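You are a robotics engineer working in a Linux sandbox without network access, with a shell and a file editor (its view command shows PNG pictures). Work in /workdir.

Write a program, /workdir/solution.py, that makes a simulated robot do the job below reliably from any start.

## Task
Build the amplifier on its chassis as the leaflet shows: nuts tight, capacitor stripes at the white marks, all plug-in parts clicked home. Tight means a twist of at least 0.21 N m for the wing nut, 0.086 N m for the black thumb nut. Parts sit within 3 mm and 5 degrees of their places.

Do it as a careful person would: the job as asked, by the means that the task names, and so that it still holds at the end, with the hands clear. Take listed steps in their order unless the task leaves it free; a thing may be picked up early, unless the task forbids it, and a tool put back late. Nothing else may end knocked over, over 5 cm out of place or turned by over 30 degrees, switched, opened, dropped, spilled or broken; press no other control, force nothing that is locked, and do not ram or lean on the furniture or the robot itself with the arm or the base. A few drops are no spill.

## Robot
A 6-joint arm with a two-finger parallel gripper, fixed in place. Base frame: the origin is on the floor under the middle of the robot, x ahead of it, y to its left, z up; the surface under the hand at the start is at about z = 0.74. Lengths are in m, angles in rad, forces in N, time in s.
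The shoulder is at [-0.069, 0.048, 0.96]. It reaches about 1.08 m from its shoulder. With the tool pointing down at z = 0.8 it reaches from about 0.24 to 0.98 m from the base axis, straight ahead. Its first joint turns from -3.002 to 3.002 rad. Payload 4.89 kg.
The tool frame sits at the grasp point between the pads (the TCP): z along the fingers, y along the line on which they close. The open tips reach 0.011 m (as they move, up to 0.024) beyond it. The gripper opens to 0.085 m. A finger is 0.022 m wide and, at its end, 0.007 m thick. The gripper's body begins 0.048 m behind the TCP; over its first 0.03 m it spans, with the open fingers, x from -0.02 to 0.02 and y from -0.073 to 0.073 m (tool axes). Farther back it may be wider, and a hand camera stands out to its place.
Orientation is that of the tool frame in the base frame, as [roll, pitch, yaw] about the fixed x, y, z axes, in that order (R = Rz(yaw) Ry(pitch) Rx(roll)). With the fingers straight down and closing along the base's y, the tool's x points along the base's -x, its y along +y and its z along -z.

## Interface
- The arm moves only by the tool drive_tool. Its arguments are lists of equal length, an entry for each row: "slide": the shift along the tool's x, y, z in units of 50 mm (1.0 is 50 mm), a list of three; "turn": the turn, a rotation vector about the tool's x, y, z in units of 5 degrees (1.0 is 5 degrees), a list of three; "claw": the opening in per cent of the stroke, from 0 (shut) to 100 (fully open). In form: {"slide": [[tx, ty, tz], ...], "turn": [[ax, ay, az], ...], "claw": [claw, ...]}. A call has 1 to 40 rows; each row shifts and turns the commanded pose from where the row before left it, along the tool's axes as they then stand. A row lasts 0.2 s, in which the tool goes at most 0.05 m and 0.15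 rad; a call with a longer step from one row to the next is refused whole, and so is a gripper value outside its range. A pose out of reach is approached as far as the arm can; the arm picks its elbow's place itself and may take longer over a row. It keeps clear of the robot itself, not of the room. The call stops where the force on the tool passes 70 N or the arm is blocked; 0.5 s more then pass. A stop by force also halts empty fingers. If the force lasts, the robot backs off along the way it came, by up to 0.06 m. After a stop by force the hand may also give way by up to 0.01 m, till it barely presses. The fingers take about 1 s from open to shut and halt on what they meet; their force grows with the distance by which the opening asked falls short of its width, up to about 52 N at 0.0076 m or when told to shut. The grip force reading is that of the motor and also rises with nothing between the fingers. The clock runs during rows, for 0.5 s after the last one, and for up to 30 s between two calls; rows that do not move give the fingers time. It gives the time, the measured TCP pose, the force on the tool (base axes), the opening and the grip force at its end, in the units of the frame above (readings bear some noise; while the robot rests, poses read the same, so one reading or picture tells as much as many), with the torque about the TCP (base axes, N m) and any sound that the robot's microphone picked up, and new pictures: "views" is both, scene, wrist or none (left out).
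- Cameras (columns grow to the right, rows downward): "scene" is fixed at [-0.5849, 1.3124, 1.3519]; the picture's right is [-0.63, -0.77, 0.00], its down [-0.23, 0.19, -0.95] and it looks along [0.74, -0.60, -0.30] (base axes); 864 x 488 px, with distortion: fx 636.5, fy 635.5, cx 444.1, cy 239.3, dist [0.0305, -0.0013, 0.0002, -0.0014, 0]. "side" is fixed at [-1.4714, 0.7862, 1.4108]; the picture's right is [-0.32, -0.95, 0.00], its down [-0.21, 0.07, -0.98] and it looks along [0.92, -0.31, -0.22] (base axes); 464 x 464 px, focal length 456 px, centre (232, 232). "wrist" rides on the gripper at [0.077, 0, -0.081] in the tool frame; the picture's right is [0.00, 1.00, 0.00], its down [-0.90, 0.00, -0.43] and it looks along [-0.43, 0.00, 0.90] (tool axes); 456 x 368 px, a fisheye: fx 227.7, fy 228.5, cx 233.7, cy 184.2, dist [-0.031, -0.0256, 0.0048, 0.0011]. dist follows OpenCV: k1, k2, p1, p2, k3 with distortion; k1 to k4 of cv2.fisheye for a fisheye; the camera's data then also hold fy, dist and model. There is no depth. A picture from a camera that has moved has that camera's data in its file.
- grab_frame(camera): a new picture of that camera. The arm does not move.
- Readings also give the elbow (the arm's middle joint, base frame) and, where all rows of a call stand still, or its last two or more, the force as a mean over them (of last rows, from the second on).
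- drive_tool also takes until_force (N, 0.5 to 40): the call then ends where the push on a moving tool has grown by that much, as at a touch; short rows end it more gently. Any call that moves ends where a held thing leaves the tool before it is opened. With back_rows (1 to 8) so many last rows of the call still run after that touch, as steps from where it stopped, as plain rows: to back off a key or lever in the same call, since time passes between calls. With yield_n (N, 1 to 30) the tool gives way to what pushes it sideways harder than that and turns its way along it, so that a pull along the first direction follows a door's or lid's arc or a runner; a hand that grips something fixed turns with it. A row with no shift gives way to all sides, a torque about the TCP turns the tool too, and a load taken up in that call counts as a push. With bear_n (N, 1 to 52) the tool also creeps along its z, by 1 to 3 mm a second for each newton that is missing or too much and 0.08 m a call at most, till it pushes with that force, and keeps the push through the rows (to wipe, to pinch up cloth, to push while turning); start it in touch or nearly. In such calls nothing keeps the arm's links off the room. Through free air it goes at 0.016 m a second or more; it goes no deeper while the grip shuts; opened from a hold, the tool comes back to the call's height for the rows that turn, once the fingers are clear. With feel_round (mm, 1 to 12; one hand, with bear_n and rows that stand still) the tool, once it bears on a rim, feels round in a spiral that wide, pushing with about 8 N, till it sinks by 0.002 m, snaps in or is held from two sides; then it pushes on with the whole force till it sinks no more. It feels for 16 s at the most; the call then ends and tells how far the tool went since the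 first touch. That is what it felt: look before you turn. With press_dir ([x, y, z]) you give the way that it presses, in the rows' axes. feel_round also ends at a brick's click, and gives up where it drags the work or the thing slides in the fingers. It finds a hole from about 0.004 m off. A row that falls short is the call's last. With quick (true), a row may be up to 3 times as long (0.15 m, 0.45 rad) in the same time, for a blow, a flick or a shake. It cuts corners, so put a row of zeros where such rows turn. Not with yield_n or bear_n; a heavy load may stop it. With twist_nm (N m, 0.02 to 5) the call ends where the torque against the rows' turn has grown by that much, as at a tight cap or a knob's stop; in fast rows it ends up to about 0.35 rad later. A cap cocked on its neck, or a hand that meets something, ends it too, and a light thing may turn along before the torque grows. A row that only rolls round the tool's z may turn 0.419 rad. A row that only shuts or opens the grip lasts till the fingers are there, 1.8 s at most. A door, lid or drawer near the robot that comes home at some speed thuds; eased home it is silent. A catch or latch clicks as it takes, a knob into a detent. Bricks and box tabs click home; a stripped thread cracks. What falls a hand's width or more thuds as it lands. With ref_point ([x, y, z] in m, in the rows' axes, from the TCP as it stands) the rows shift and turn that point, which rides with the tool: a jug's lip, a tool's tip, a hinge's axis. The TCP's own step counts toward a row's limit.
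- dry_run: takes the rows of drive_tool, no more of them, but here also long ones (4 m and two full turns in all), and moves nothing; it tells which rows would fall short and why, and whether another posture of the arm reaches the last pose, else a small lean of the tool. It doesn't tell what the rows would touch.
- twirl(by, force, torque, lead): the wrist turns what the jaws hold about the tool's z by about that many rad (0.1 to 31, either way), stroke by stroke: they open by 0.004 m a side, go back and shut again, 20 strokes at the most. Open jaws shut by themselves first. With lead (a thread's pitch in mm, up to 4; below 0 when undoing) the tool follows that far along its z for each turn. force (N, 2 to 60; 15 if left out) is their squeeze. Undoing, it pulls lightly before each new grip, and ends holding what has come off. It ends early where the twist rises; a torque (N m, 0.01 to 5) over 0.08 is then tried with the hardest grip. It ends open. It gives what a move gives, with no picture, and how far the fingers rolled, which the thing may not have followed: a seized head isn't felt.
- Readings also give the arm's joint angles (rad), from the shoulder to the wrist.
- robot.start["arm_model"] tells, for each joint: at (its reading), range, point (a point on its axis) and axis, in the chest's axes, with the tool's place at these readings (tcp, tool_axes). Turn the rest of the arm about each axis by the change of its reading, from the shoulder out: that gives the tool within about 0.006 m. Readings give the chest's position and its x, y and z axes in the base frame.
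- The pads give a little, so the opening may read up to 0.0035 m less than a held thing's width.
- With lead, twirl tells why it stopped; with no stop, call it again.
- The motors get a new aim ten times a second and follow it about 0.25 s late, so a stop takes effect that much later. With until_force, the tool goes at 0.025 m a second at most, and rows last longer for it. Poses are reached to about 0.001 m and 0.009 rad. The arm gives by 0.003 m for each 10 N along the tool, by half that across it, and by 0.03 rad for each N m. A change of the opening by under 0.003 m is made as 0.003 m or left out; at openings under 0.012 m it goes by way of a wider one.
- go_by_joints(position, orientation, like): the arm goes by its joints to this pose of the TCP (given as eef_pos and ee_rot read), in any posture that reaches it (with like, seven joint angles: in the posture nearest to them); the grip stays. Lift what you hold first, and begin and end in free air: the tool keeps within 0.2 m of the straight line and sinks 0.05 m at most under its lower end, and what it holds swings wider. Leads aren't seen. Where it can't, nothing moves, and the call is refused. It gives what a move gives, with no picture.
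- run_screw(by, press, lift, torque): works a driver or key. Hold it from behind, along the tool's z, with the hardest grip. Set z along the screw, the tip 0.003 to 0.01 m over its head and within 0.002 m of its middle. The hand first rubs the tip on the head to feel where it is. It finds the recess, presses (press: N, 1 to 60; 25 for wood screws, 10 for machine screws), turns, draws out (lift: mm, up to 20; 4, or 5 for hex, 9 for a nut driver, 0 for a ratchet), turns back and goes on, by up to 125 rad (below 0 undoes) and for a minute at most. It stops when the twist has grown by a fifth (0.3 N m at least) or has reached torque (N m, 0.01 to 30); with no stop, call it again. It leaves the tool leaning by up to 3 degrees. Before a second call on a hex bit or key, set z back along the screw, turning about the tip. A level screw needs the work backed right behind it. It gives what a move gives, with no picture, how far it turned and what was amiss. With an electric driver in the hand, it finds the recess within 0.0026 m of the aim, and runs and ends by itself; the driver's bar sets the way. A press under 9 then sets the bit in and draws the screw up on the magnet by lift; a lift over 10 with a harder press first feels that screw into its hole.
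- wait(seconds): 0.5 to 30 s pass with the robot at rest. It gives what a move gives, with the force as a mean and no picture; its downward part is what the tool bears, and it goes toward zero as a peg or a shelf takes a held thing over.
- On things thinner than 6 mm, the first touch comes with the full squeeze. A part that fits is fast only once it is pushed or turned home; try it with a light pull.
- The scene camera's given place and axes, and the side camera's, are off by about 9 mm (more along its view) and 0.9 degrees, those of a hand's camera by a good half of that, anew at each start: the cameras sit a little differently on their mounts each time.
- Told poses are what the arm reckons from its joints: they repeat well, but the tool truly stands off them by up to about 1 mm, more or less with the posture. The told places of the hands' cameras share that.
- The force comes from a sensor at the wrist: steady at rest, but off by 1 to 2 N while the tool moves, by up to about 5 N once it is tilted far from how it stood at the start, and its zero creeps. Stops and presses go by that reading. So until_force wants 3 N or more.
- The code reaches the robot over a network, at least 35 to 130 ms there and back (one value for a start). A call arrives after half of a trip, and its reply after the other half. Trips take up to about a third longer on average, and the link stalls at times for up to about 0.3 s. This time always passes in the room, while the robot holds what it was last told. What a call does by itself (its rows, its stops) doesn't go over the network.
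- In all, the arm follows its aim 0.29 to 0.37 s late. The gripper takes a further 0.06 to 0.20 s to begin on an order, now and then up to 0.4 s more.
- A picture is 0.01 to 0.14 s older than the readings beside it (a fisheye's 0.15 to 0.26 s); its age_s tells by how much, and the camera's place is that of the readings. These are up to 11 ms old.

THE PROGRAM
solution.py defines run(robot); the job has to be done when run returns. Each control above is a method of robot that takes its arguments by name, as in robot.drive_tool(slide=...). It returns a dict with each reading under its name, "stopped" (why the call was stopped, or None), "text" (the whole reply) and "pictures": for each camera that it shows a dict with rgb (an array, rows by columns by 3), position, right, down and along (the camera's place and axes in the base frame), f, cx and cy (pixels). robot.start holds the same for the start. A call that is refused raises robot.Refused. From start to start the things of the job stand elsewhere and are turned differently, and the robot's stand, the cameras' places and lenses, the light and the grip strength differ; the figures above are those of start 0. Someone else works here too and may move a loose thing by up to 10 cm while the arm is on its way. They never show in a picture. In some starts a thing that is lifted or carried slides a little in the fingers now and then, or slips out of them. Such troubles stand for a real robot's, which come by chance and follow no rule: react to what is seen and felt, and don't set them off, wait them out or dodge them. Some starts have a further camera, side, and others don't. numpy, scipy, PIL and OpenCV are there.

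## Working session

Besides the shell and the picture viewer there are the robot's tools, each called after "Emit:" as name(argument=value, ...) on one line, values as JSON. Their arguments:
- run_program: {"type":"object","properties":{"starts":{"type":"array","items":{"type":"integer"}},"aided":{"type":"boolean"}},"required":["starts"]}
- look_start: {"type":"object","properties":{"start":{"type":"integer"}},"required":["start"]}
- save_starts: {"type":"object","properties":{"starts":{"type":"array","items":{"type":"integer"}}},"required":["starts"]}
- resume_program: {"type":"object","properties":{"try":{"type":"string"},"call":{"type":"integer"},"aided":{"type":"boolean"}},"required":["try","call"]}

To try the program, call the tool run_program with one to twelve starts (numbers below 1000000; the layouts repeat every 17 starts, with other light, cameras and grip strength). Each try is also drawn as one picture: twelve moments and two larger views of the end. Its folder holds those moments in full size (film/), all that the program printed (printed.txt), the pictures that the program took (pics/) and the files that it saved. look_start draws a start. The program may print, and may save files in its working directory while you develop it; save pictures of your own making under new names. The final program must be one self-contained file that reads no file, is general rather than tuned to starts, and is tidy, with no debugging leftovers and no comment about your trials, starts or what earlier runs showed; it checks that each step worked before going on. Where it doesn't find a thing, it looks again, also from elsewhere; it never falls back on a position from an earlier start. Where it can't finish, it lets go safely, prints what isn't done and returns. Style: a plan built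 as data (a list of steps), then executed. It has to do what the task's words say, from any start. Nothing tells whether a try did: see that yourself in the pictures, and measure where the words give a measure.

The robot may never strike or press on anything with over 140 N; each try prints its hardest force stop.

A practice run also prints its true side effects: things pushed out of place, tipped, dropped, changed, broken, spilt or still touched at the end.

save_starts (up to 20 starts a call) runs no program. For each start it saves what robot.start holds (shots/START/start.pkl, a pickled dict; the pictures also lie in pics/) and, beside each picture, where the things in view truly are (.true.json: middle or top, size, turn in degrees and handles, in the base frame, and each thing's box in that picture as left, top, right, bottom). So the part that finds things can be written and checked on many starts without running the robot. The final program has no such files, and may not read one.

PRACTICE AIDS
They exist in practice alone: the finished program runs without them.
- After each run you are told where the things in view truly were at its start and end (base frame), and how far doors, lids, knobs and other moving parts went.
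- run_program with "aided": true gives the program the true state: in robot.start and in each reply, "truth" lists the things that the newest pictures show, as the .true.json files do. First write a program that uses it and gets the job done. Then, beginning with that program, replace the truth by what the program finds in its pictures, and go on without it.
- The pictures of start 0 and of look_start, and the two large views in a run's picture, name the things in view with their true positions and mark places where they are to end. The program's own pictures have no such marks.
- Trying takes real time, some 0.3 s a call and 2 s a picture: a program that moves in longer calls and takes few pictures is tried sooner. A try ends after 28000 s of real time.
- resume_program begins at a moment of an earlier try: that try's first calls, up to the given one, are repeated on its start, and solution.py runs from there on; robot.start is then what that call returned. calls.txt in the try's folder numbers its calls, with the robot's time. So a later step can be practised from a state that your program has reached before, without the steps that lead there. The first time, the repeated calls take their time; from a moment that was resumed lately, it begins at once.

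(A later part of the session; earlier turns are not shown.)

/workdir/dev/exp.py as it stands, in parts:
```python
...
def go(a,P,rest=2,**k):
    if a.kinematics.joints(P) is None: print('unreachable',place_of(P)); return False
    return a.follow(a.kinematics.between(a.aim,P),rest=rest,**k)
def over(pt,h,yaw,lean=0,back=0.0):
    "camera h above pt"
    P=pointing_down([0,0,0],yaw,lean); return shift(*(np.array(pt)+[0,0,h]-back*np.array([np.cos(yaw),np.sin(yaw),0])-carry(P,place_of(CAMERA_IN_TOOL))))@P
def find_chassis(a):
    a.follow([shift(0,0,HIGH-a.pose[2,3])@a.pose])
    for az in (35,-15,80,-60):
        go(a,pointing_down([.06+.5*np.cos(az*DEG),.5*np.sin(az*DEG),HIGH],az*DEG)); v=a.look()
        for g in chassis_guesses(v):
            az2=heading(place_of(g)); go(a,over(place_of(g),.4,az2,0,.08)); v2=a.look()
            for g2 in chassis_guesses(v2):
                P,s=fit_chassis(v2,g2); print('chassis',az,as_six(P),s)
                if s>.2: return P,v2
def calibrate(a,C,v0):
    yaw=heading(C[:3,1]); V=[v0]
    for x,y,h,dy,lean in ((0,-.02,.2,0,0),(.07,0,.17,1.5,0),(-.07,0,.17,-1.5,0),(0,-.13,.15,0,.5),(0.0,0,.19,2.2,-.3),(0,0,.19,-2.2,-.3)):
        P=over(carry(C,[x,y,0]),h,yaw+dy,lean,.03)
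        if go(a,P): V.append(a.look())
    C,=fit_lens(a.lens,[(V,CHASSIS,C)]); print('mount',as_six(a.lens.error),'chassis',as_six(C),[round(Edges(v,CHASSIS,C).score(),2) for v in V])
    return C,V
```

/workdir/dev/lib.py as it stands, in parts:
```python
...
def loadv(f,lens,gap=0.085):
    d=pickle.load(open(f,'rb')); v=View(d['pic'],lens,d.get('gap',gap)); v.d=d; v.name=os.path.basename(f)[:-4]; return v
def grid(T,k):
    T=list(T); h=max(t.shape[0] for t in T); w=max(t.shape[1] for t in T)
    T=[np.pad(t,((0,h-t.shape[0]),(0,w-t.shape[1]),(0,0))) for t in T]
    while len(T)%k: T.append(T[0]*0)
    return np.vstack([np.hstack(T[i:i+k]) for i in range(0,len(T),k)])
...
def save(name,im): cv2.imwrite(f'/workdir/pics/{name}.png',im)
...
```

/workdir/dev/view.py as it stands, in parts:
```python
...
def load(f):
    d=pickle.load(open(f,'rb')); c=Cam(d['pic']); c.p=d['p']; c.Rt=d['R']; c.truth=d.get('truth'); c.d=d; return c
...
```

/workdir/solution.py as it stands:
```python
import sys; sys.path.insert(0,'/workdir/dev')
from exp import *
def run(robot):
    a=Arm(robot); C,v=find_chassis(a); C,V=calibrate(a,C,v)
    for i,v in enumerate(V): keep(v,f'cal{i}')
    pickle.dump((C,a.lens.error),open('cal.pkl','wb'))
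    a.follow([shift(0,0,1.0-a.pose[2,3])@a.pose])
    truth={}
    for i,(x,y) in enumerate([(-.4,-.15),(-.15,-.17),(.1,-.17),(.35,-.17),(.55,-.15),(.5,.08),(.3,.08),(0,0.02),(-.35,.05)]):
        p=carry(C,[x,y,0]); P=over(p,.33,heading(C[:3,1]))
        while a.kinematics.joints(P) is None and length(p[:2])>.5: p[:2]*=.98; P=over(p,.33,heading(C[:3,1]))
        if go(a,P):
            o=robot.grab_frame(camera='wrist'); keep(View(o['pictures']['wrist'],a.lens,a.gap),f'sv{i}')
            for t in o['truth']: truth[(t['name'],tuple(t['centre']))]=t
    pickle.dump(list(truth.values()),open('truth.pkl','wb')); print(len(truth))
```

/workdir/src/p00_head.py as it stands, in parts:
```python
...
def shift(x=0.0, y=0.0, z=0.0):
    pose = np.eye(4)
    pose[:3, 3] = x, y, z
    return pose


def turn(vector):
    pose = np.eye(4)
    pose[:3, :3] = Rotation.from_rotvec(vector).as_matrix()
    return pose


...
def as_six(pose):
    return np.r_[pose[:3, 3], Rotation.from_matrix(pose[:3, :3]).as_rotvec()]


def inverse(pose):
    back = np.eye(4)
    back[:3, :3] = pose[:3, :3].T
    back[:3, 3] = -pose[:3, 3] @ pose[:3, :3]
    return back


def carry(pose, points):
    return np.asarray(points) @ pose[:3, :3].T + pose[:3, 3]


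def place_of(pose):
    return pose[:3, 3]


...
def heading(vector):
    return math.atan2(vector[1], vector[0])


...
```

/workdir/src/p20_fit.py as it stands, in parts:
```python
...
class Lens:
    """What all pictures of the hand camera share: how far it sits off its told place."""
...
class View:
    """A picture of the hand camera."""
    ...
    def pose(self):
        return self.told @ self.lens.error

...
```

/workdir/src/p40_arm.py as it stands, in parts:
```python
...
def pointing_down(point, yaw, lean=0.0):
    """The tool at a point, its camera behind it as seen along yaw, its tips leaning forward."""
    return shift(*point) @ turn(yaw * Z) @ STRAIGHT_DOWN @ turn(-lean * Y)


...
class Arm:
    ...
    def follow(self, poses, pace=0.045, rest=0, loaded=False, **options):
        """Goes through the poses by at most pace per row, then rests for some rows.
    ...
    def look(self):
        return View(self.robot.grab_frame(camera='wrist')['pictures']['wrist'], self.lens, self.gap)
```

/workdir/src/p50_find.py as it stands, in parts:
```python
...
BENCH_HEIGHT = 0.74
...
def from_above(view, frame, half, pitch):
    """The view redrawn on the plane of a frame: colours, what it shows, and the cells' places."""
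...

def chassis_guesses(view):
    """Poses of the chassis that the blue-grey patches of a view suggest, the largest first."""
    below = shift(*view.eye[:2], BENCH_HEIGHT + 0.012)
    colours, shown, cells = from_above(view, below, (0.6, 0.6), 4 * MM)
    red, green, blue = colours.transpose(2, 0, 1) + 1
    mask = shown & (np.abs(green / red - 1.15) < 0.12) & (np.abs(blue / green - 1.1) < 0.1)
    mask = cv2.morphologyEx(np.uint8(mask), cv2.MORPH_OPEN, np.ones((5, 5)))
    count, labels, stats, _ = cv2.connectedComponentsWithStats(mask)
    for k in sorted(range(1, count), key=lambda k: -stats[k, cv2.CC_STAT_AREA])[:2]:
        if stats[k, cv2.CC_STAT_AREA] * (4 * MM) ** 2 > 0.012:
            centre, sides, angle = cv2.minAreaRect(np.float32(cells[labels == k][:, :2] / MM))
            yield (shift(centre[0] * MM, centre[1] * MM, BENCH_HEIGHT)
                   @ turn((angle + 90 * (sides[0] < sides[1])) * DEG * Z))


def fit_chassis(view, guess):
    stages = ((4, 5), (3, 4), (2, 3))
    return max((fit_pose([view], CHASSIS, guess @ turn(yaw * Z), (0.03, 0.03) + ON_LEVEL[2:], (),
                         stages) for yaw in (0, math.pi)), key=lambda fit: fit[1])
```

View /workdir/pics/a.png

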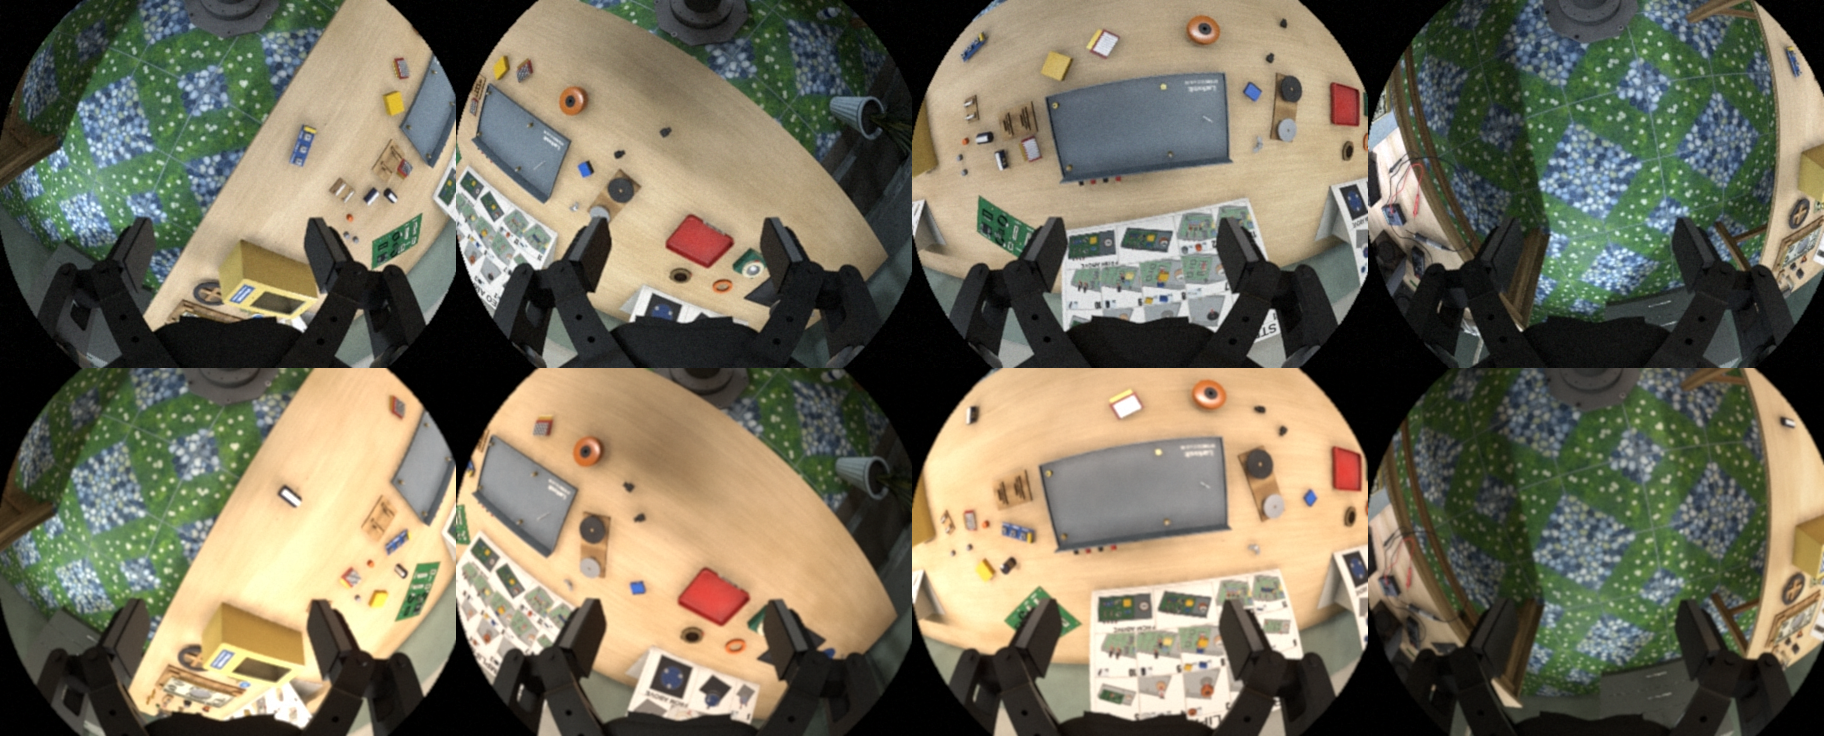

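```bash
cd /workdir && cat >> dev/lib.py <<'E'
def loadp(f,lens,gap=0.085):
    d=json.load(open(f[:-4]+'.json')); d['rgb']=cv2.imread(f)[...,::-1].copy(); v=View(d,lens,gap); v.name=f.split('/')[-3][-7:]+'/'+f.split('/')[-1][:3]; return v
E
python - <<'E'
import re
s=open('src/p50_find.py').read()
i=s.index('def chassis_guesses'); j=s.index('def fit_chassis')
s=s[:i]+'''def chassis_guess(view):
    """Where a view shows a blue-grey oblong of the chassis's size with wood around it, or None."""
    pitch = 5 * MM
    below = shift(*view.eye[:2], BENCH_HEIGHT + 0.012)
    colours, shown, cells = from_above(view, below, (0.65, 0.65), pitch)
    red, green, blue = colours.transpose(2, 0, 1) + 1
    grey = shown & (np.abs(green / red - 1.17) < 0.2) & (np.abs(blue / green - 1.15) < 0.17)
    wood = shown & (np.abs(green / red - 0.86) < 0.1) & (np.abs(blue / green - 0.76) < 0.12)
    best, guess = 0.45, None
    for yaw in np.arange(0, math.pi, 3 * DEG):
        local = np.abs(np.mgrid[-45:46, -45:46][::-1].T @ turn(yaw * Z)[:2, :2] * pitch).transpose(2, 1, 0)
        beyond = np.maximum(local[0] - 0.162, local[1] - 0.082)
        inside, rim = np.float32(beyond < 0), np.float32((beyond > 0.008) & (beyond < 0.03))
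        score = (cv2.filter2D(np.float32(grey), -1, inside / inside.sum() - rim / rim.sum())
                 * np.minimum(1, 2 * cv2.filter2D(np.float32(wood), -1, rim / rim.sum())))
        if score.max() > best:
            best, cell = score.max(), cells.reshape(-1, 3)[score.argmax()]
            guess = shift(*cell[:2], BENCH_HEIGHT) @ turn(yaw * Z)
    return guess


'''+s[j:]
open('src/p50_find.py','w').write(s)
E
cat > dev/t.py <<'E'
from lib import *
import glob
for r in sorted(glob.glob('/workdir/runs/00[89]*')):
    for f in sorted(glob.glob(r+'/pics/*wrist.png'))[:5]:
        v=loadp(f,Lens())
        if v.eye[2]<1.05: continue
        t=time.time(); g=chassis_guess(v)
        if g is None: print(v.name,None,v.tint); continue
        P,s=fit_chassis(v,g); print(v.name,as_six(g)[[0,1,5]],as_six(P)[[0,1,5]],round(s,2),v.tint,round(time.time()-t,1))
E
cd dev && python t.py
```

```text
_start0/000 [0.4563 0.5267 2.3038] [ 0.4501  0.5198 -0.7979] 0.84 [1.1209 1.109  1.1186] 0.4
_start0/004 [0.4556 0.5337 2.3562] [ 0.4504  0.5236 -0.7978] 0.87 [1.0769 1.0769 1.0932] 0.4
_start0/006 [0.4534 0.5234 2.3562] [ 0.4477  0.5211 -0.7959] 0.88 [1.0604 1.0577 1.0763] 0.4
_start0/009 None [1.2033 1.2115 1.2373]
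_start0/012 [0.4572 0.5228 2.3562] [ 0.4487  0.5161 -0.8001] 0.82 [1.0275 1.0192 1.0254] 0.4
_start3/000 [ 0.5489 -0.0552  1.5708] [ 0.5437 -0.0492 -1.557 ] 0.24 [0.9725 1.     0.9746] 0.4
_start3/004 [ 0.5522 -0.037   1.6232] [ 0.5436 -0.0406 -1.5792] 0.34 [1.0275 1.0513 1.0169] 0.4
_start3/006 [ 0.5508 -0.0502  1.5708] [ 0.5461 -0.0484 -1.5682] 0.25 [0.9945 1.0192 0.9915] 0.4
_start1/000 [0.6199 0.3621 2.3562] [ 0.6048  0.359  -0.7918] -0.31 [1.0055 1.0641 1.178 ] 0.4
_start1/003 [0.5669 0.4121 2.3562] [ 0.5607  0.4084 -0.7965] 0.64 [1.1154 1.1731 1.2797] 0.4
_start1/006 None [1.1236 1.1859 1.3136]
_start1/009 [0.5683 0.4181 2.3562] [ 0.5603  0.4093 -0.7993] 0.79 [1.022  1.0705 1.1525] 0.4
_start1/011 [0.5673 0.4125 2.3562] [ 0.5608  0.4103 -0.7943] 0.53 [1.0385 1.0897 1.1949] 0.4
_start2/000 [0.5518 0.3713 2.3562] [ 0.5228  0.3822 -0.7841] 0.64 [1.3407 1.3013 1.3051] 0.4
_start2/003 [0.5319 0.388  2.3562] [ 0.5258  0.3804 -0.7866] 0.65 [1.2143 1.1731 1.1695] 0.4
_start2/006 None [1.4011 1.4487 1.4492]
_start2/009 [0.5339 0.3888 2.3562] [ 0.5287  0.3806 -0.7913] 0.65 [1.2363 1.1795 1.161 ] 0.4
_start2/011 [0.5304 0.3831 2.3562] [ 0.5257  0.3788 -0.7834] 0.67 [1.3736 1.3333 1.339 ] 0.4
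_start4/000 [0.5293 0.5328 2.4086] [ 0.5199  0.5238 -0.7747] 0.62 [0.9286 0.9744 1.0847] 0.4
_start4/004 [0.5323 0.5277 2.3562] [ 0.5238  0.5213 -0.776 ] 0.66 [0.9451 0.9936 1.0932] 0.4
_start4/006 [0.5341 0.5281 2.3562] [ 0.5278  0.524  -0.7757] 0.63 [0.989  1.0385 1.1525] 0.4
_start5/000 [0.5272 0.3849 2.3562] [ 0.5227  0.3779 -0.7892] 0.41 [1.0659 1.0897 1.1525] 0.4
_start5/003 [0.5309 0.3822 2.3562] [ 0.5237  0.379  -0.7897] 0.57 [1.0769 1.109  1.1695] 0.4
_start5/006 [0.5305 0.3801 2.3562] [ 0.5247  0.3788 -0.7823] 0.53 [1.1429 1.1731 1.2458] 0.4
_start5/009 None [1.0659 1.0962 1.1695]
_start5/011 [0.5276 0.3852 2.3562] [ 0.5243  0.3796 -0.789 ] 0.48 [1.044  1.0769 1.1441] 0.4
_start6/000 [0.5647 0.3494 2.3562] [ 0.5616  0.3418 -0.7856] 0.82 [0.9615 0.9423 0.8898] 0.4
_start6/003 [0.5668 0.3528 2.3562] [ 0.5639  0.3432 -0.7893] 0.79 [0.9451 0.9167 0.8644] 0.4
_start6/006 [0.5686 0.3468 2.3562] [ 0.5628  0.3423 -0.7879] 0.82 [1.011  0.9808 0.9407] 0.4
_start6/009 [0.6498 0.3197 0.6283] [0.6724 0.3433 0.7962] -0.22 [0.9615 0.9423 0.8898] 0.4
_start6/011 [0.5662 0.3474 2.3562] [ 0.562   0.3427 -0.7872] 0.78 [0.967  0.9423 0.8898] 0.4
_start7/000 [0.451  0.5257 2.3562] [ 0.4491  0.5143 -0.7918] 0.65 [1.0495 0.9808 0.9492] 0.4
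_start7/004 [0.4628 0.5225 2.3562] [ 0.4562  0.5177 -0.7886] 0.77 [1.0714 1.0128 0.9915] 0.4
_start7/006 [0.4617 0.5247 2.3562] [ 0.4567  0.519  -0.7876] 0.84 [1.0659 1.     0.9831] 0.4
_start8/000 [0.4813 0.4817 2.3562] [ 0.4702  0.4755 -0.786 ] 0.57 [1.1099 1.1282 1.2119] 0.4
_start8/004 [0.4856 0.4774 2.3562] [ 0.4805  0.4705 -0.7892] 0.71 [1.1209 1.1538 1.2373] 0.4
_start8/006 [0.4843 0.4754 2.3562] [ 0.4828  0.4691 -0.7874] 0.65 [1.0385 1.0705 1.1525] 0.4
_start9/000 [0.5319 0.3716 0.733 ] [0.5441 0.3553 0.8065] -0.41 [1.0659 1.0449 1.0678] 0.4
_start9/004 [0.5367 0.4527 2.3562] [ 0.5279  0.4479 -0.7839] 0.84 [1.011  0.9936 1.    ] 0.4
_start9/006 [0.5339 0.4542 2.3562] [ 0.5285  0.4478 -0.7821] 0.86 [1.0714 1.0513 1.0593] 0.4
```

```bash
cd /workdir && python - <<'E'
s=open('dev/exp.py').read()
i=s.index('def find_chassis'); j=s.index('def calibrate')
s=s[:i]+'''def find_chassis(a):
    a.follow([shift(0,0,HIGH-a.pose[2,3])@a.pose])
    for az in (35,-15,80,-60):
        go(a,pointing_down([.06+.5*np.cos(az*DEG),.5*np.sin(az*DEG),HIGH],az*DEG)); v=a.look()
        g=chassis_guess(v)
        if g is None: continue
        az2=heading(place_of(g)); go(a,over(place_of(g),.4,az2,0,.08)); v2=a.look()
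        g=chassis_guess(v2)
        if g is None: continue
        P,s=fit_chassis(v2,g)
        if s>.1: return P,v2
'''+s[j:]
open('dev/exp.py','w').write(s)
E
cp solution.py dev/survey.py
```

```text
(no output)
```

Emit:
run_program(starts=[1,2,10,11,12,13,14,15,16], aided=true)

```text
start 1: the program ran to its end; ended at 67 s after 36 calls; force stops 0; side effects: none; picture: runs/010_start1/film.png
truly, at the start (base frame, m): rubber pad middle [0.301, 0.594, 0.762], turned -54.0 degrees; ring transformer middle [0.352, 0.395, 0.755], turned -1.0 degrees; clamp disc middle [0.371, 0.645, 0.762], turned -54.0 degrees; green main board middle [0.985, 0.293, 0.753], turned 98.0 degrees; wing nut middle [0.439, 0.622, 0.746], turned 25.0 degrees; black thumb nut middle [0.286, 0.523, 0.748], turned -171.0 degrees; black thumb nut middle [0.188, 0.499, 0.748], turned -159.0 degrees; white ceramic fuse middle [0.726, 0.066, 0.753], turned -48.0 degrees; white ceramic fuse middle [0.75, 0.087, 0.753], turned -48.0 degrees; yellow fuse cover middle [0.556, 0.229, 0.749], turned 11.0 degrees; blue relay middle [0.371, 0.539, 0.746], turned 98.0 degrees; striped capacitor middle [0.768, 0.152, 0.752], turned 40.0 degrees; striped capacitor middle [0.784, 0.216, 0.752], turned -96.0 degrees; red amplifier card middle [0.727, 0.266, 0.747], turned 141.0 degrees; red amplifier card middle [0.477, 0.274, 0.747], turned 97.0 degrees; blue control board middle [0.612, -0.007, 0.755], turned -30.0 degrees
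truly, at the end (base frame, m): rubber pad middle [0.301, 0.594, 0.762], turned -54.0 degrees; ring transformer middle [0.352, 0.395, 0.755], turned -1.0 degrees; clamp disc middle [0.371, 0.645, 0.762], turned -54.0 degrees; green main board middle [0.985, 0.293, 0.753], turned 98.0 degrees; wing nut middle [0.439, 0.622, 0.746], turned 25.0 degrees; black thumb nut middle [0.286, 0.523, 0.748], turned -171.0 degrees; black thumb nut middle [0.188, 0.499, 0.748], turned -159.0 degrees; yellow fuse cover middle [0.556, 0.229, 0.749], turned 11.0 degrees; blue relay middle [0.371, 0.539, 0.746], turned 98.0 degrees; striped capacitor middle [0.768, 0.152, 0.752], turned 40.0 degrees; striped capacitor middle [0.784, 0.216, 0.752], turned -96.0 degrees; red amplifier card middle [0.727, 0.266, 0.747], turned 141.0 degrees; red amplifier card middle [0.477, 0.274, 0.747], turned 97.0 degrees; blue control board middle [0.612, -0.007, 0.755], turned -30.0 degrees; grey ribbed knob middle [0.896, 0.117, 0.748], turned 97.0 degrees; grey ribbed knob middle [0.868, 0.087, 0.748], turned 3.0 degrees
mount [ 0.0016  0.0048 -0.0036  0.0074  0.0089 -0.0017] chassis [ 0.558   0.4153  0.7385 -0.0048  0.002  -0.7893] [0.51, 0.68, 0.63, 0.59, 0.61, 0.71, 0.68]
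18

start 2: the program ran to its end; ended at 68 s after 36 calls; force stops 0; side effects: none; picture: runs/010_start2/film.png
truly, at the start (base frame, m): rubber pad middle [0.339, 0.521, 0.762], turned -24.0 degrees; ring transformer middle [0.306, 0.374, 0.755], turned -64.0 degrees; clamp disc middle [0.374, 0.599, 0.762], turned -24.0 degrees; green main board middle [0.936, 0.368, 0.753], turned 166.0 degrees; wing nut middle [0.462, 0.641, 0.746], turned 99.0 degrees; black thumb nut middle [0.249, 0.459, 0.748], turned -46.0 degrees; black thumb nut middle [0.243, 0.522, 0.748], turned 9.0 degrees; yellow fuse cover middle [0.88, 0.181, 0.749], turned 69.0 degrees; blue relay middle [0.288, 0.671, 0.746], turned -2.0 degrees; striped capacitor middle [0.569, -0.028, 0.752], turned 135.0 degrees; striped capacitor middle [0.805, 0.243, 0.76], turned -116.0 degrees; red amplifier card middle [0.407, 0.275, 0.747], turned 64.0 degrees; red amplifier card middle [0.788, 0.089, 0.747], turned 126.0 degrees; blue control board middle [0.725, 0.23, 0.755], turned -69.0 degrees; grey ribbed knob middle [0.854, 0.113, 0.748], turned -167.0 degrees; grey ribbed knob middle [0.919, 0.055, 0.748], turned 167.0 degrees
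truly, at the end (base frame, m): rubber pad middle [0.339, 0.521, 0.762], turned -24.0 degrees; ring transformer middle [0.306, 0.374, 0.755], turned -64.0 degrees; clamp disc middle [0.374, 0.599, 0.762], turned -24.0 degrees; green main board middle [0.936, 0.368, 0.753], turned 166.0 degrees; wing nut middle [0.462, 0.641, 0.746], turned 99.0 degrees; black thumb nut middle [0.249, 0.459, 0.748], turned -46.0 degrees; black thumb nut middle [0.243, 0.522, 0.748], turned 9.0 degrees; yellow fuse cover middle [0.88, 0.181, 0.749], turned 69.0 degrees; blue relay middle [0.288, 0.671, 0.746], turned -2.0 degrees; striped capacitor middle [0.569, -0.028, 0.752], turned 135.0 degrees; striped capacitor middle [0.805, 0.243, 0.76], turned -116.0 degrees; red amplifier card middle [0.407, 0.275, 0.747], turned 64.0 degrees; red amplifier card middle [0.788, 0.089, 0.747], turned 126.0 degrees; blue control board middle [0.725, 0.23, 0.755], turned -69.0 degrees; orange ribbed knob middle [0.762, 0.145, 0.748], turned -105.0 degrees; disc rest middle [0.357, 0.56, 0.75], turned -24.0 degrees
mount [ 0.0035 -0.0016  0.0049 -0.     -0.0023 -0.0023] chassis [ 0.5234  0.3812  0.7393 -0.0022  0.0025 -0.7838] [-0.04, 0.46, 0.44, 0.27, 0.48, 0.36, 0.42]
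19

start 10: the program ran to its end; ended at 71 s after 36 calls; force stops 0; side effects: none; picture: runs/010_start10/film.png
truly, at the start (base frame, m): rubber pad middle [0.111, 0.675, 0.762], turned -41.0 degrees; ring transformer middle [0.252, 0.64, 0.755], turned -37.0 degrees; clamp disc middle [0.168, 0.739, 0.762], turned -41.0 degrees; green main board middle [0.836, 0.477, 0.753], turned -37.0 degrees; wing nut middle [0.449, 0.685, 0.746], turned -109.0 degrees; black thumb nut middle [0.229, 0.507, 0.748], turned -153.0 degrees; black thumb nut middle [-0.009, 0.621, 0.748], turned 144.0 degrees; yellow fuse cover middle [0.804, 0.228, 0.749], turned -153.0 degrees; blue relay middle [0.131, 0.87, 0.746], turned -165.0 degrees; striped capacitor middle [0.713, 0.182, 0.752], turned 77.0 degrees; striped capacitor middle [0.651, 0.435, 0.752], turned 32.0 degrees; red amplifier card middle [0.503, 0.201, 0.747], turned -33.0 degrees; red amplifier card middle [0.463, 0.253, 0.747], turned 83.0 degrees; blue control board middle [0.616, 0.362, 0.755], turned 92.0 degrees; grey ribbed knob middle [0.688, 0.132, 0.748], turned -33.0 degrees; grey ribbed knob middle [0.85, 0.187, 0.748], turned -128.0 degrees
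truly, at the end (base frame, m): rubber pad middle [0.111, 0.675, 0.762], turned -41.0 degrees; ring transformer middle [0.252, 0.64, 0.755], turned -37.0 degrees; clamp disc middle [0.168, 0.739, 0.762], turned -41.0 degrees; green main board middle [0.836, 0.477, 0.753], turned -37.0 degrees; wing nut middle [0.449, 0.685, 0.746], turned -109.0 degrees; black thumb nut middle [0.229, 0.507, 0.748], turned -153.0 degrees; black thumb nut middle [-0.009, 0.621, 0.748], turned 144.0 degrees; yellow fuse cover middle [0.804, 0.228, 0.749], turned -153.0 degrees; blue relay middle [0.131, 0.87, 0.746], turned -165.0 degrees; striped capacitor middle [0.713, 0.182, 0.752], turned 77.0 degrees; striped capacitor middle [0.651, 0.435, 0.752], turned 32.0 degrees; red amplifier card middle [0.503, 0.201, 0.747], turned -33.0 degrees; red amplifier card middle [0.463, 0.253, 0.747], turned 83.0 degrees; blue control board middle [0.616, 0.362, 0.755], turned 92.0 degrees; grey ribbed knob middle [0.688, 0.132, 0.748], turned -33.0 degrees; grey ribbed knob middle [0.85, 0.187, 0.748], turned -128.0 degrees
mount [-0.0002 -0.0008  0.0038 -0.0083  0.0085 -0.0092] chassis [ 0.415   0.4864  0.7389 -0.0055  0.0024 -0.7812] [0.61, 0.66, 0.66, 0.58, 0.55, 0.69, 0.65]
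18

start 11: the program ran to its end; ended at 68 s after 36 calls; force stops 0; side effects: none; picture: runs/010_start11/film.png
truly, at the start (base frame, m): rubber pad middle [0.23, 0.688, 0.762], turned -33.0 degrees; ring transformer middle [0.35, 0.393, 0.755], turned -19.0 degrees; clamp disc middle [0.277, 0.76, 0.762], turned -33.0 degrees; green main board middle [0.885, 0.45, 0.753], turned 165.0 degrees; wing nut middle [0.299, 0.626, 0.748], turned -40.0 degrees; black thumb nut middle [0.106, 0.68, 0.748], turned 133.0 degrees; black thumb nut middle [0.199, 0.796, 0.748], turned -76.0 degrees; yellow fuse cover middle [0.768, 0.024, 0.749], turned -132.0 degrees; blue relay middle [0.228, 0.584, 0.746], turned 36.0 degrees; striped capacitor middle [0.673, 0.021, 0.752], turned -141.0 degrees; striped capacitor middle [0.752, 0.264, 0.752], turned 137.0 degrees; red amplifier card middle [0.865, 0.136, 0.747], turned -42.0 degrees; red amplifier card middle [0.806, 0.259, 0.747], turned 0.0 degrees; blue control board middle [0.437, 0.18, 0.755], turned 98.0 degrees; disc rest middle [0.253, 0.724, 0.75], turned -33.0 degrees; scrap tray middle [0.095, 0.83, 0.751], turned -45.0 degrees
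truly, at the end (base frame, m): rubber pad middle [0.23, 0.688, 0.762], turned -33.0 degrees; ring transformer middle [0.35, 0.393, 0.755], turned -19.0 degrees; clamp disc middle [0.277, 0.76, 0.762], turned -33.0 degrees; green main board middle [0.885, 0.45, 0.753], turned 165.0 degrees; wing nut middle [0.299, 0.626, 0.748], turned -40.0 degrees; black thumb nut middle [0.106, 0.68, 0.748], turned 133.0 degrees; black thumb nut middle [0.199, 0.796, 0.748], turned -76.0 degrees; yellow fuse cover middle [0.768, 0.024, 0.749], turned -132.0 degrees; blue relay middle [0.228, 0.584, 0.746], turned 36.0 degrees; striped capacitor middle [0.673, 0.021, 0.752], turned -141.0 degrees; striped capacitor middle [0.752, 0.264, 0.752], turned 137.0 degrees; red amplifier card middle [0.865, 0.136, 0.747], turned -42.0 degrees; red amplifier card middle [0.806, 0.259, 0.747], turned 0.0 degrees; blue control board middle [0.437, 0.18, 0.755], turned 98.0 degrees; orange ribbed knob middle [0.722, 0.403, 0.748], turned -135.0 degrees; disc rest middle [0.253, 0.724, 0.75], turned -33.0 degrees
mount [0.0021 0.0028 0.0032 0.0141 0.0015 0.0035] chassis [ 0.4881  0.4879  0.74   -0.0014  0.0002 -0.7865] [0.57, 0.69, 0.69, 0.59, 0.51, 0.71, 0.73]
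19

start 12: the program ran to its end; ended at 72 s after 37 calls; force stops 0; side effects: none; picture: runs/010_start12/film.png
truly, at the start (base frame, m): rubber pad middle [0.112, 0.638, 0.762], turned -59.0 degrees; ring transformer middle [0.263, 0.284, 0.755], turned 4.0 degrees; clamp disc middle [0.185, 0.683, 0.762], turned -59.0 degrees; green main board middle [0.795, 0.31, 0.753], turned -138.0 degrees; wing nut middle [0.406, 0.635, 0.746], turned 20.0 degrees; black thumb nut middle [0.211, 0.613, 0.748], turned 51.0 degrees; black thumb nut middle [0.268, 0.642, 0.748], turned -63.0 degrees; yellow fuse cover middle [0.733, 0.069, 0.749], turned -32.0 degrees; blue relay middle [0.262, 0.744, 0.746], turned -146.0 degrees; striped capacitor middle [0.518, 0.077, 0.752], turned -62.0 degrees; striped capacitor middle [0.596, 0.1, 0.752], turned 71.0 degrees; red amplifier card middle [0.249, 0.4, 0.747], turned 43.0 degrees; red amplifier card middle [0.681, 0.222, 0.747], turned 6.0 degrees; blue control board middle [0.657, 0.347, 0.755], turned -137.0 degrees; grey ribbed knob middle [0.758, 0.127, 0.748], turned 78.0 degrees; grey ribbed knob middle [0.719, 0.146, 0.748], turned 66.0 degrees
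truly, at the end (base frame, m): rubber pad middle [0.112, 0.638, 0.762], turned -59.0 degrees; ring transformer middle [0.263, 0.284, 0.755], turned 4.0 degrees; clamp disc middle [0.185, 0.683, 0.762], turned -59.0 degrees; green main board middle [0.795, 0.31, 0.753], turned -138.0 degrees; wing nut middle [0.406, 0.635, 0.746], turned 20.0 degrees; black thumb nut middle [0.211, 0.613, 0.748], turned 51.0 degrees; black thumb nut middle [0.268, 0.642, 0.748], turned -63.0 degrees; yellow fuse cover middle [0.733, 0.069, 0.749], turned -32.0 degrees; blue relay middle [0.262, 0.744, 0.746], turned -146.0 degrees; striped capacitor middle [0.518, 0.077, 0.752], turned -62.0 degrees; striped capacitor middle [0.596, 0.1, 0.752], turned 71.0 degrees; red amplifier card middle [0.249, 0.4, 0.747], turned 43.0 degrees; red amplifier card middle [0.681, 0.222, 0.747], turned 6.0 degrees; blue control board middle [0.657, 0.347, 0.755], turned -137.0 degrees; grey ribbed knob middle [0.758, 0.127, 0.748], turned 78.0 degrees; grey ribbed knob middle [0.719, 0.146, 0.748], turned 66.0 degrees
mount [-0.0048 -0.0003  0.0078  0.0063  0.0048  0.01  ] chassis [ 0.4168  0.4174  0.7395 -0.0021  0.0007 -0.7856] [0.53, 0.7, 0.6, 0.65, 0.59, 0.75, 0.71]
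18

start 13: the program ran to its end; ended at 68 s after 36 calls; force stops 0; side effects: none; picture: runs/010_start13/film.png
truly, at the start (base frame, m): rubber pad middle [0.204, 0.677, 0.762], turned -48.0 degrees; ring transformer middle [0.37, 0.784, 0.755], turned -68.0 degrees; clamp disc middle [0.268, 0.735, 0.762], turned -48.0 degrees; green main board middle [0.925, 0.377, 0.753], turned -133.0 degrees; wing nut middle [0.31, 0.68, 0.746], turned 130.0 degrees; black thumb nut middle [0.136, 0.485, 0.748], turned -146.0 degrees; black thumb nut middle [0.122, 0.63, 0.75], turned -35.0 degrees; yellow fuse cover middle [0.727, 0.334, 0.749], turned -148.0 degrees; blue relay middle [0.184, 0.595, 0.746], turned 36.0 degrees; striped capacitor middle [0.614, 0.167, 0.752], turned -55.0 degrees; striped capacitor middle [0.552, 0.234, 0.752], turned 17.0 degrees; red amplifier card middle [0.817, 0.125, 0.747], turned -159.0 degrees; red amplifier card middle [0.73, 0.06, 0.747], turned -50.0 degrees; blue control board middle [0.43, 0.186, 0.755], turned -47.0 degrees; grey ribbed knob middle [0.673, 0.271, 0.748], turned -99.0 degrees; grey ribbed knob middle [0.701, 0.413, 0.748], turned 28.0 degrees
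truly, at the end (base frame, m): rubber pad middle [0.204, 0.677, 0.762], turned -48.0 degrees; ring transformer middle [0.37, 0.784, 0.755], turned -68.0 degrees; clamp disc middle [0.268, 0.735, 0.762], turned -48.0 degrees; green main board middle [0.925, 0.377, 0.753], turned -133.0 degrees; wing nut middle [0.31, 0.68, 0.746], turned 130.0 degrees; black thumb nut middle [0.136, 0.485, 0.748], turned -146.0 degrees; black thumb nut middle [0.122, 0.63, 0.75], turned -35.0 degrees; yellow fuse cover middle [0.727, 0.334, 0.749], turned -148.0 degrees; blue relay middle [0.184, 0.595, 0.746], turned 36.0 degrees; striped capacitor middle [0.614, 0.167, 0.752], turned -55.0 degrees; striped capacitor middle [0.552, 0.234, 0.752], turned 17.0 degrees; red amplifier card middle [0.817, 0.125, 0.747], turned -159.0 degrees; red amplifier card middle [0.73, 0.06, 0.747], turned -50.0 degrees; blue control board middle [0.43, 0.186, 0.755], turned -47.0 degrees; grey ribbed knob middle [0.673, 0.271, 0.748], turned -99.0 degrees; grey ribbed knob middle [0.701, 0.413, 0.748], turned 28.0 degrees
mount [-0.0034  0.0009 -0.0022  0.0002  0.0059 -0.0045] chassis [ 0.4527  0.5226  0.7398 -0.0023  0.0009 -0.7883] [0.4, 0.64, 0.64, 0.54, 0.55, 0.63, 0.63]
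18

start 14: the program ran to its end; ended at 72 s after 37 calls; force stops 0; side effects: none; picture: runs/010_start14/film.png
truly, at the start (base frame, m): rubber pad middle [0.12, 0.582, 0.762], turned -44.0 degrees; ring transformer middle [0.29, 0.796, 0.755], turned -180.0 degrees; clamp disc middle [0.18, 0.645, 0.762], turned -44.0 degrees; green main board middle [0.818, 0.35, 0.753], turned -158.0 degrees; wing nut middle [0.163, 0.494, 0.746], turned 69.0 degrees; black thumb nut middle [0.068, 0.616, 0.748], turned -27.0 degrees; black thumb nut middle [0.197, 0.768, 0.75], turned -11.0 degrees; yellow fuse cover middle [0.717, 0.189, 0.749], turned 146.0 degrees; blue relay middle [0.237, 0.682, 0.746], turned -168.0 degrees; striped capacitor middle [0.61, 0.002, 0.752], turned 173.0 degrees; striped capacitor middle [0.56, 0.066, 0.752], turned 68.0 degrees; red amplifier card middle [0.289, 0.326, 0.747], turned -86.0 degrees; red amplifier card middle [0.543, 0.485, 0.747], turned -39.0 degrees; blue control board middle [0.329, 0.211, 0.755], turned 129.0 degrees; grey ribbed knob middle [0.555, -0.104, 0.748], turned 76.0 degrees; grey ribbed knob middle [0.446, 0.196, 0.748], turned 103.0 degrees
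truly, at the end (base frame, m): rubber pad middle [0.12, 0.582, 0.762], turned -44.0 degrees; ring transformer middle [0.29, 0.796, 0.755], turned -180.0 degrees; clamp disc middle [0.18, 0.645, 0.762], turned -44.0 degrees; green main board middle [0.818, 0.35, 0.753], turned -158.0 degrees; wing nut middle [0.163, 0.494, 0.746], turned 69.0 degrees; black thumb nut middle [0.068, 0.616, 0.748], turned -27.0 degrees; black thumb nut middle [0.197, 0.768, 0.75], turned -11.0 degrees; yellow fuse cover middle [0.717, 0.189, 0.749], turned 146.0 degrees; blue relay middle [0.237, 0.682, 0.746], turned -168.0 degrees; striped capacitor middle [0.61, 0.002, 0.752], turned 173.0 degrees; striped capacitor middle [0.56, 0.066, 0.752], turned 68.0 degrees; red amplifier card middle [0.289, 0.326, 0.747], turned -86.0 degrees; red amplifier card middle [0.543, 0.485, 0.747], turned -39.0 degrees; blue control board middle [0.329, 0.211, 0.755], turned 129.0 degrees; grey ribbed knob middle [0.555, -0.104, 0.748], turned 76.0 degrees; grey ribbed knob middle [0.446, 0.196, 0.748], turned 103.0 degrees
mount [ 0.0021 -0.0024 -0.0026 -0.005  -0.0001 -0.005 ] chassis [ 0.4168  0.4156  0.7397 -0.0024  0.0013 -0.7873] [0.53, 0.68, 0.68, 0.61, 0.57, 0.75, 0.7]
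18

start 15: the program ran to its end; ended at 73 s after 37 calls; force stops 0; side effects: none; picture: runs/010_start15/film.png
truly, at the start (base frame, m): rubber pad middle [0.185, 0.609, 0.762], turned -41.0 degrees; ring transformer middle [0.261, 0.787, 0.755], turned 78.0 degrees; clamp disc middle [0.242, 0.673, 0.762], turned -41.0 degrees; green main board middle [0.862, 0.278, 0.753], turned 36.0 degrees; wing nut middle [0.413, 0.607, 0.746], turned 8.0 degrees; black thumb nut middle [0.13, 0.555, 0.748], turned -15.0 degrees; black thumb nut middle [0.157, 0.713, 0.748], turned -172.0 degrees; yellow fuse cover middle [0.686, 0.186, 0.749], turned -51.0 degrees; blue relay middle [0.059, 0.477, 0.746], turned 30.0 degrees; striped capacitor middle [0.38, 0.13, 0.752], turned 136.0 degrees; striped capacitor middle [0.588, 0.054, 0.752], turned 65.0 degrees; red amplifier card middle [0.597, 0.44, 0.747], turned -85.0 degrees; red amplifier card middle [0.723, 0.386, 0.747], turned -145.0 degrees; blue control board middle [0.535, 0.482, 0.755], turned 144.0 degrees; grey ribbed knob middle [0.5, 0.12, 0.748], turned 61.0 degrees; grey ribbed knob middle [0.612, 0.317, 0.748], turned -100.0 degrees
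truly, at the end (base frame, m): rubber pad middle [0.185, 0.609, 0.762], turned -41.0 degrees; ring transformer middle [0.261, 0.787, 0.755], turned 78.0 degrees; clamp disc middle [0.242, 0.673, 0.762], turned -41.0 degrees; green main board middle [0.862, 0.278, 0.753], turned 36.0 degrees; wing nut middle [0.413, 0.607, 0.746], turned 8.0 degrees; black thumb nut middle [0.13, 0.555, 0.748], turned -15.0 degrees; black thumb nut middle [0.157, 0.713, 0.748], turned -172.0 degrees; yellow fuse cover middle [0.686, 0.186, 0.749], turned -51.0 degrees; blue relay middle [0.059, 0.477, 0.746], turned 30.0 degrees; striped capacitor middle [0.38, 0.13, 0.752], turned 136.0 degrees; striped capacitor middle [0.588, 0.054, 0.752], turned 65.0 degrees; red amplifier card middle [0.597, 0.44, 0.747], turned -85.0 degrees; red amplifier card middle [0.723, 0.386, 0.747], turned -145.0 degrees; blue control board middle [0.535, 0.482, 0.755], turned 144.0 degrees; grey ribbed knob middle [0.5, 0.12, 0.748], turned 61.0 degrees; grey ribbed knob middle [0.612, 0.317, 0.748], turned -100.0 degrees
mount [-0.0033 -0.0027  0.0022  0.0003 -0.0083 -0.0074] chassis [ 0.4166  0.416   0.7396 -0.0035  0.0018 -0.7853] [0.42, 0.65, 0.66, 0.62, 0.52, 0.67, 0.68]
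18

start 16: the program ran to its end; ended at 76 s after 37 calls; force stops 0; side effects: none; picture: runs/010_start16/film.png
truly, at the start (base frame, m): rubber pad middle [0.464, 0.326, 0.762], turned -92.0 degrees; ring transformer middle [0.383, -0.145, 0.755], turned -95.0 degrees; clamp disc middle [0.55, 0.324, 0.762], turned -92.0 degrees; green main board middle [0.812, -0.285, 0.753], turned 175.0 degrees; wing nut middle [0.674, 0.129, 0.746], turned 108.0 degrees; black thumb nut middle [0.296, 0.348, 0.748], turned 165.0 degrees; black thumb nut middle [0.624, 0.276, 0.75], turned -118.0 degrees; white ceramic fuse middle [0.477, -0.469, 0.753], turned -83.0 degrees; white ceramic fuse middle [0.508, -0.465, 0.753], turned -83.0 degrees; yellow fuse cover middle [0.718, -0.478, 0.749], turned -133.0 degrees; blue relay middle [0.682, 0.204, 0.746], turned 138.0 degrees; striped capacitor middle [0.397, -0.306, 0.752], turned -23.0 degrees; striped capacitor middle [0.611, -0.283, 0.752], turned 16.0 degrees; red amplifier card middle [0.408, 0.017, 0.747], turned -111.0 degrees; red amplifier card middle [0.675, -0.158, 0.747], turned -6.0 degrees; blue control board middle [0.509, -0.377, 0.755], turned -26.0 degrees
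truly, at the end (base frame, m): rubber pad middle [0.464, 0.326, 0.762], turned -92.0 degrees; ring transformer middle [0.383, -0.145, 0.755], turned -95.0 degrees; clamp disc middle [0.55, 0.324, 0.762], turned -92.0 degrees; green main board middle [0.812, -0.285, 0.753], turned 175.0 degrees; wing nut middle [0.674, 0.129, 0.746], turned 108.0 degrees; black thumb nut middle [0.296, 0.348, 0.748], turned 165.0 degrees; black thumb nut middle [0.624, 0.276, 0.75], turned -118.0 degrees; yellow fuse cover middle [0.718, -0.478, 0.749], turned -133.0 degrees; blue relay middle [0.682, 0.204, 0.746], turned 138.0 degrees; striped capacitor middle [0.397, -0.306, 0.752], turned -23.0 degrees; striped capacitor middle [0.611, -0.283, 0.752], turned 16.0 degrees; red amplifier card middle [0.408, 0.017, 0.747], turned -111.0 degrees; red amplifier card middle [0.675, -0.158, 0.747], turned -6.0 degrees; blue control board middle [0.509, -0.377, 0.755], turned -26.0 degrees; orange ribbed knob middle [0.324, -0.113, 0.748], turned 149.0 degrees; disc rest middle [0.507, 0.325, 0.75], turned -92.0 degrees
mount [-0.0025 -0.0011  0.0021 -0.0028  0.0025 -0.0045] chassis [ 0.5397 -0.0001  0.7395 -0.0018  0.004  -1.5722] [0.46, 0.64, 0.6, 0.51, 0.55, 0.68, 0.67]
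19
```

```bash
cd /workdir && mkdir -p data && for d in runs/008_start* runs/009_start[4-9] runs/010_start*; do s=${d##*start}; ln -sfn /workdir/$d data/$s; done; ls data; cat >> dev/lib.py <<'E'
def survey(s):
    r=f'/workdir/data/{s}/'; lens=Lens(); C,lens.error=pickle.load(open(r+'cal.pkl','rb'))
    return C,[loadv(f,lens) for f in sorted(_g.glob(r+'sv*.pkl'))],[loadv(f,lens) for f in sorted(_g.glob(r+'cal?.pkl'))],pickle.load(open(r+'truth.pkl','rb'))
E
cat > dev/t.py <<'E'
from lib import *
T=[]
for s in range(17):
    C,V,K,truth=survey(s); best=None
    for v in V:
        col,sh,cells=from_above(v,C@shift(.05,0,.005),(.75,.42),.0025)
        w=sh/np.linalg.norm(cells-v.eye,axis=-1)
        if best is None: best=w;im=col*sh[...,None]
        else: m=w>best; im[m]=col[m]; best=np.maximum(best,w)
    im=np.clip(im[::-1,:,::-1],0,255).astype(np.uint8).copy()
    b=carry(inverse(C),[.06,0,0]); cv2.circle(im,(int((b[0]+.7)/.0025),int((.42-b[1])/.0025)),int(.927/.0025),(255,0,0),1)
    cv2.putText(im,str(s),(5,20),0,.7,(0,0,255),2); T.append(im)
save('a',grid(T[:9],3)); save('b',grid(T[9:],3))
E
cd dev; python t.py
```

```text
0
1
10
11
12
13
14
15
16
2
3
4
5
6
7
8
9
```

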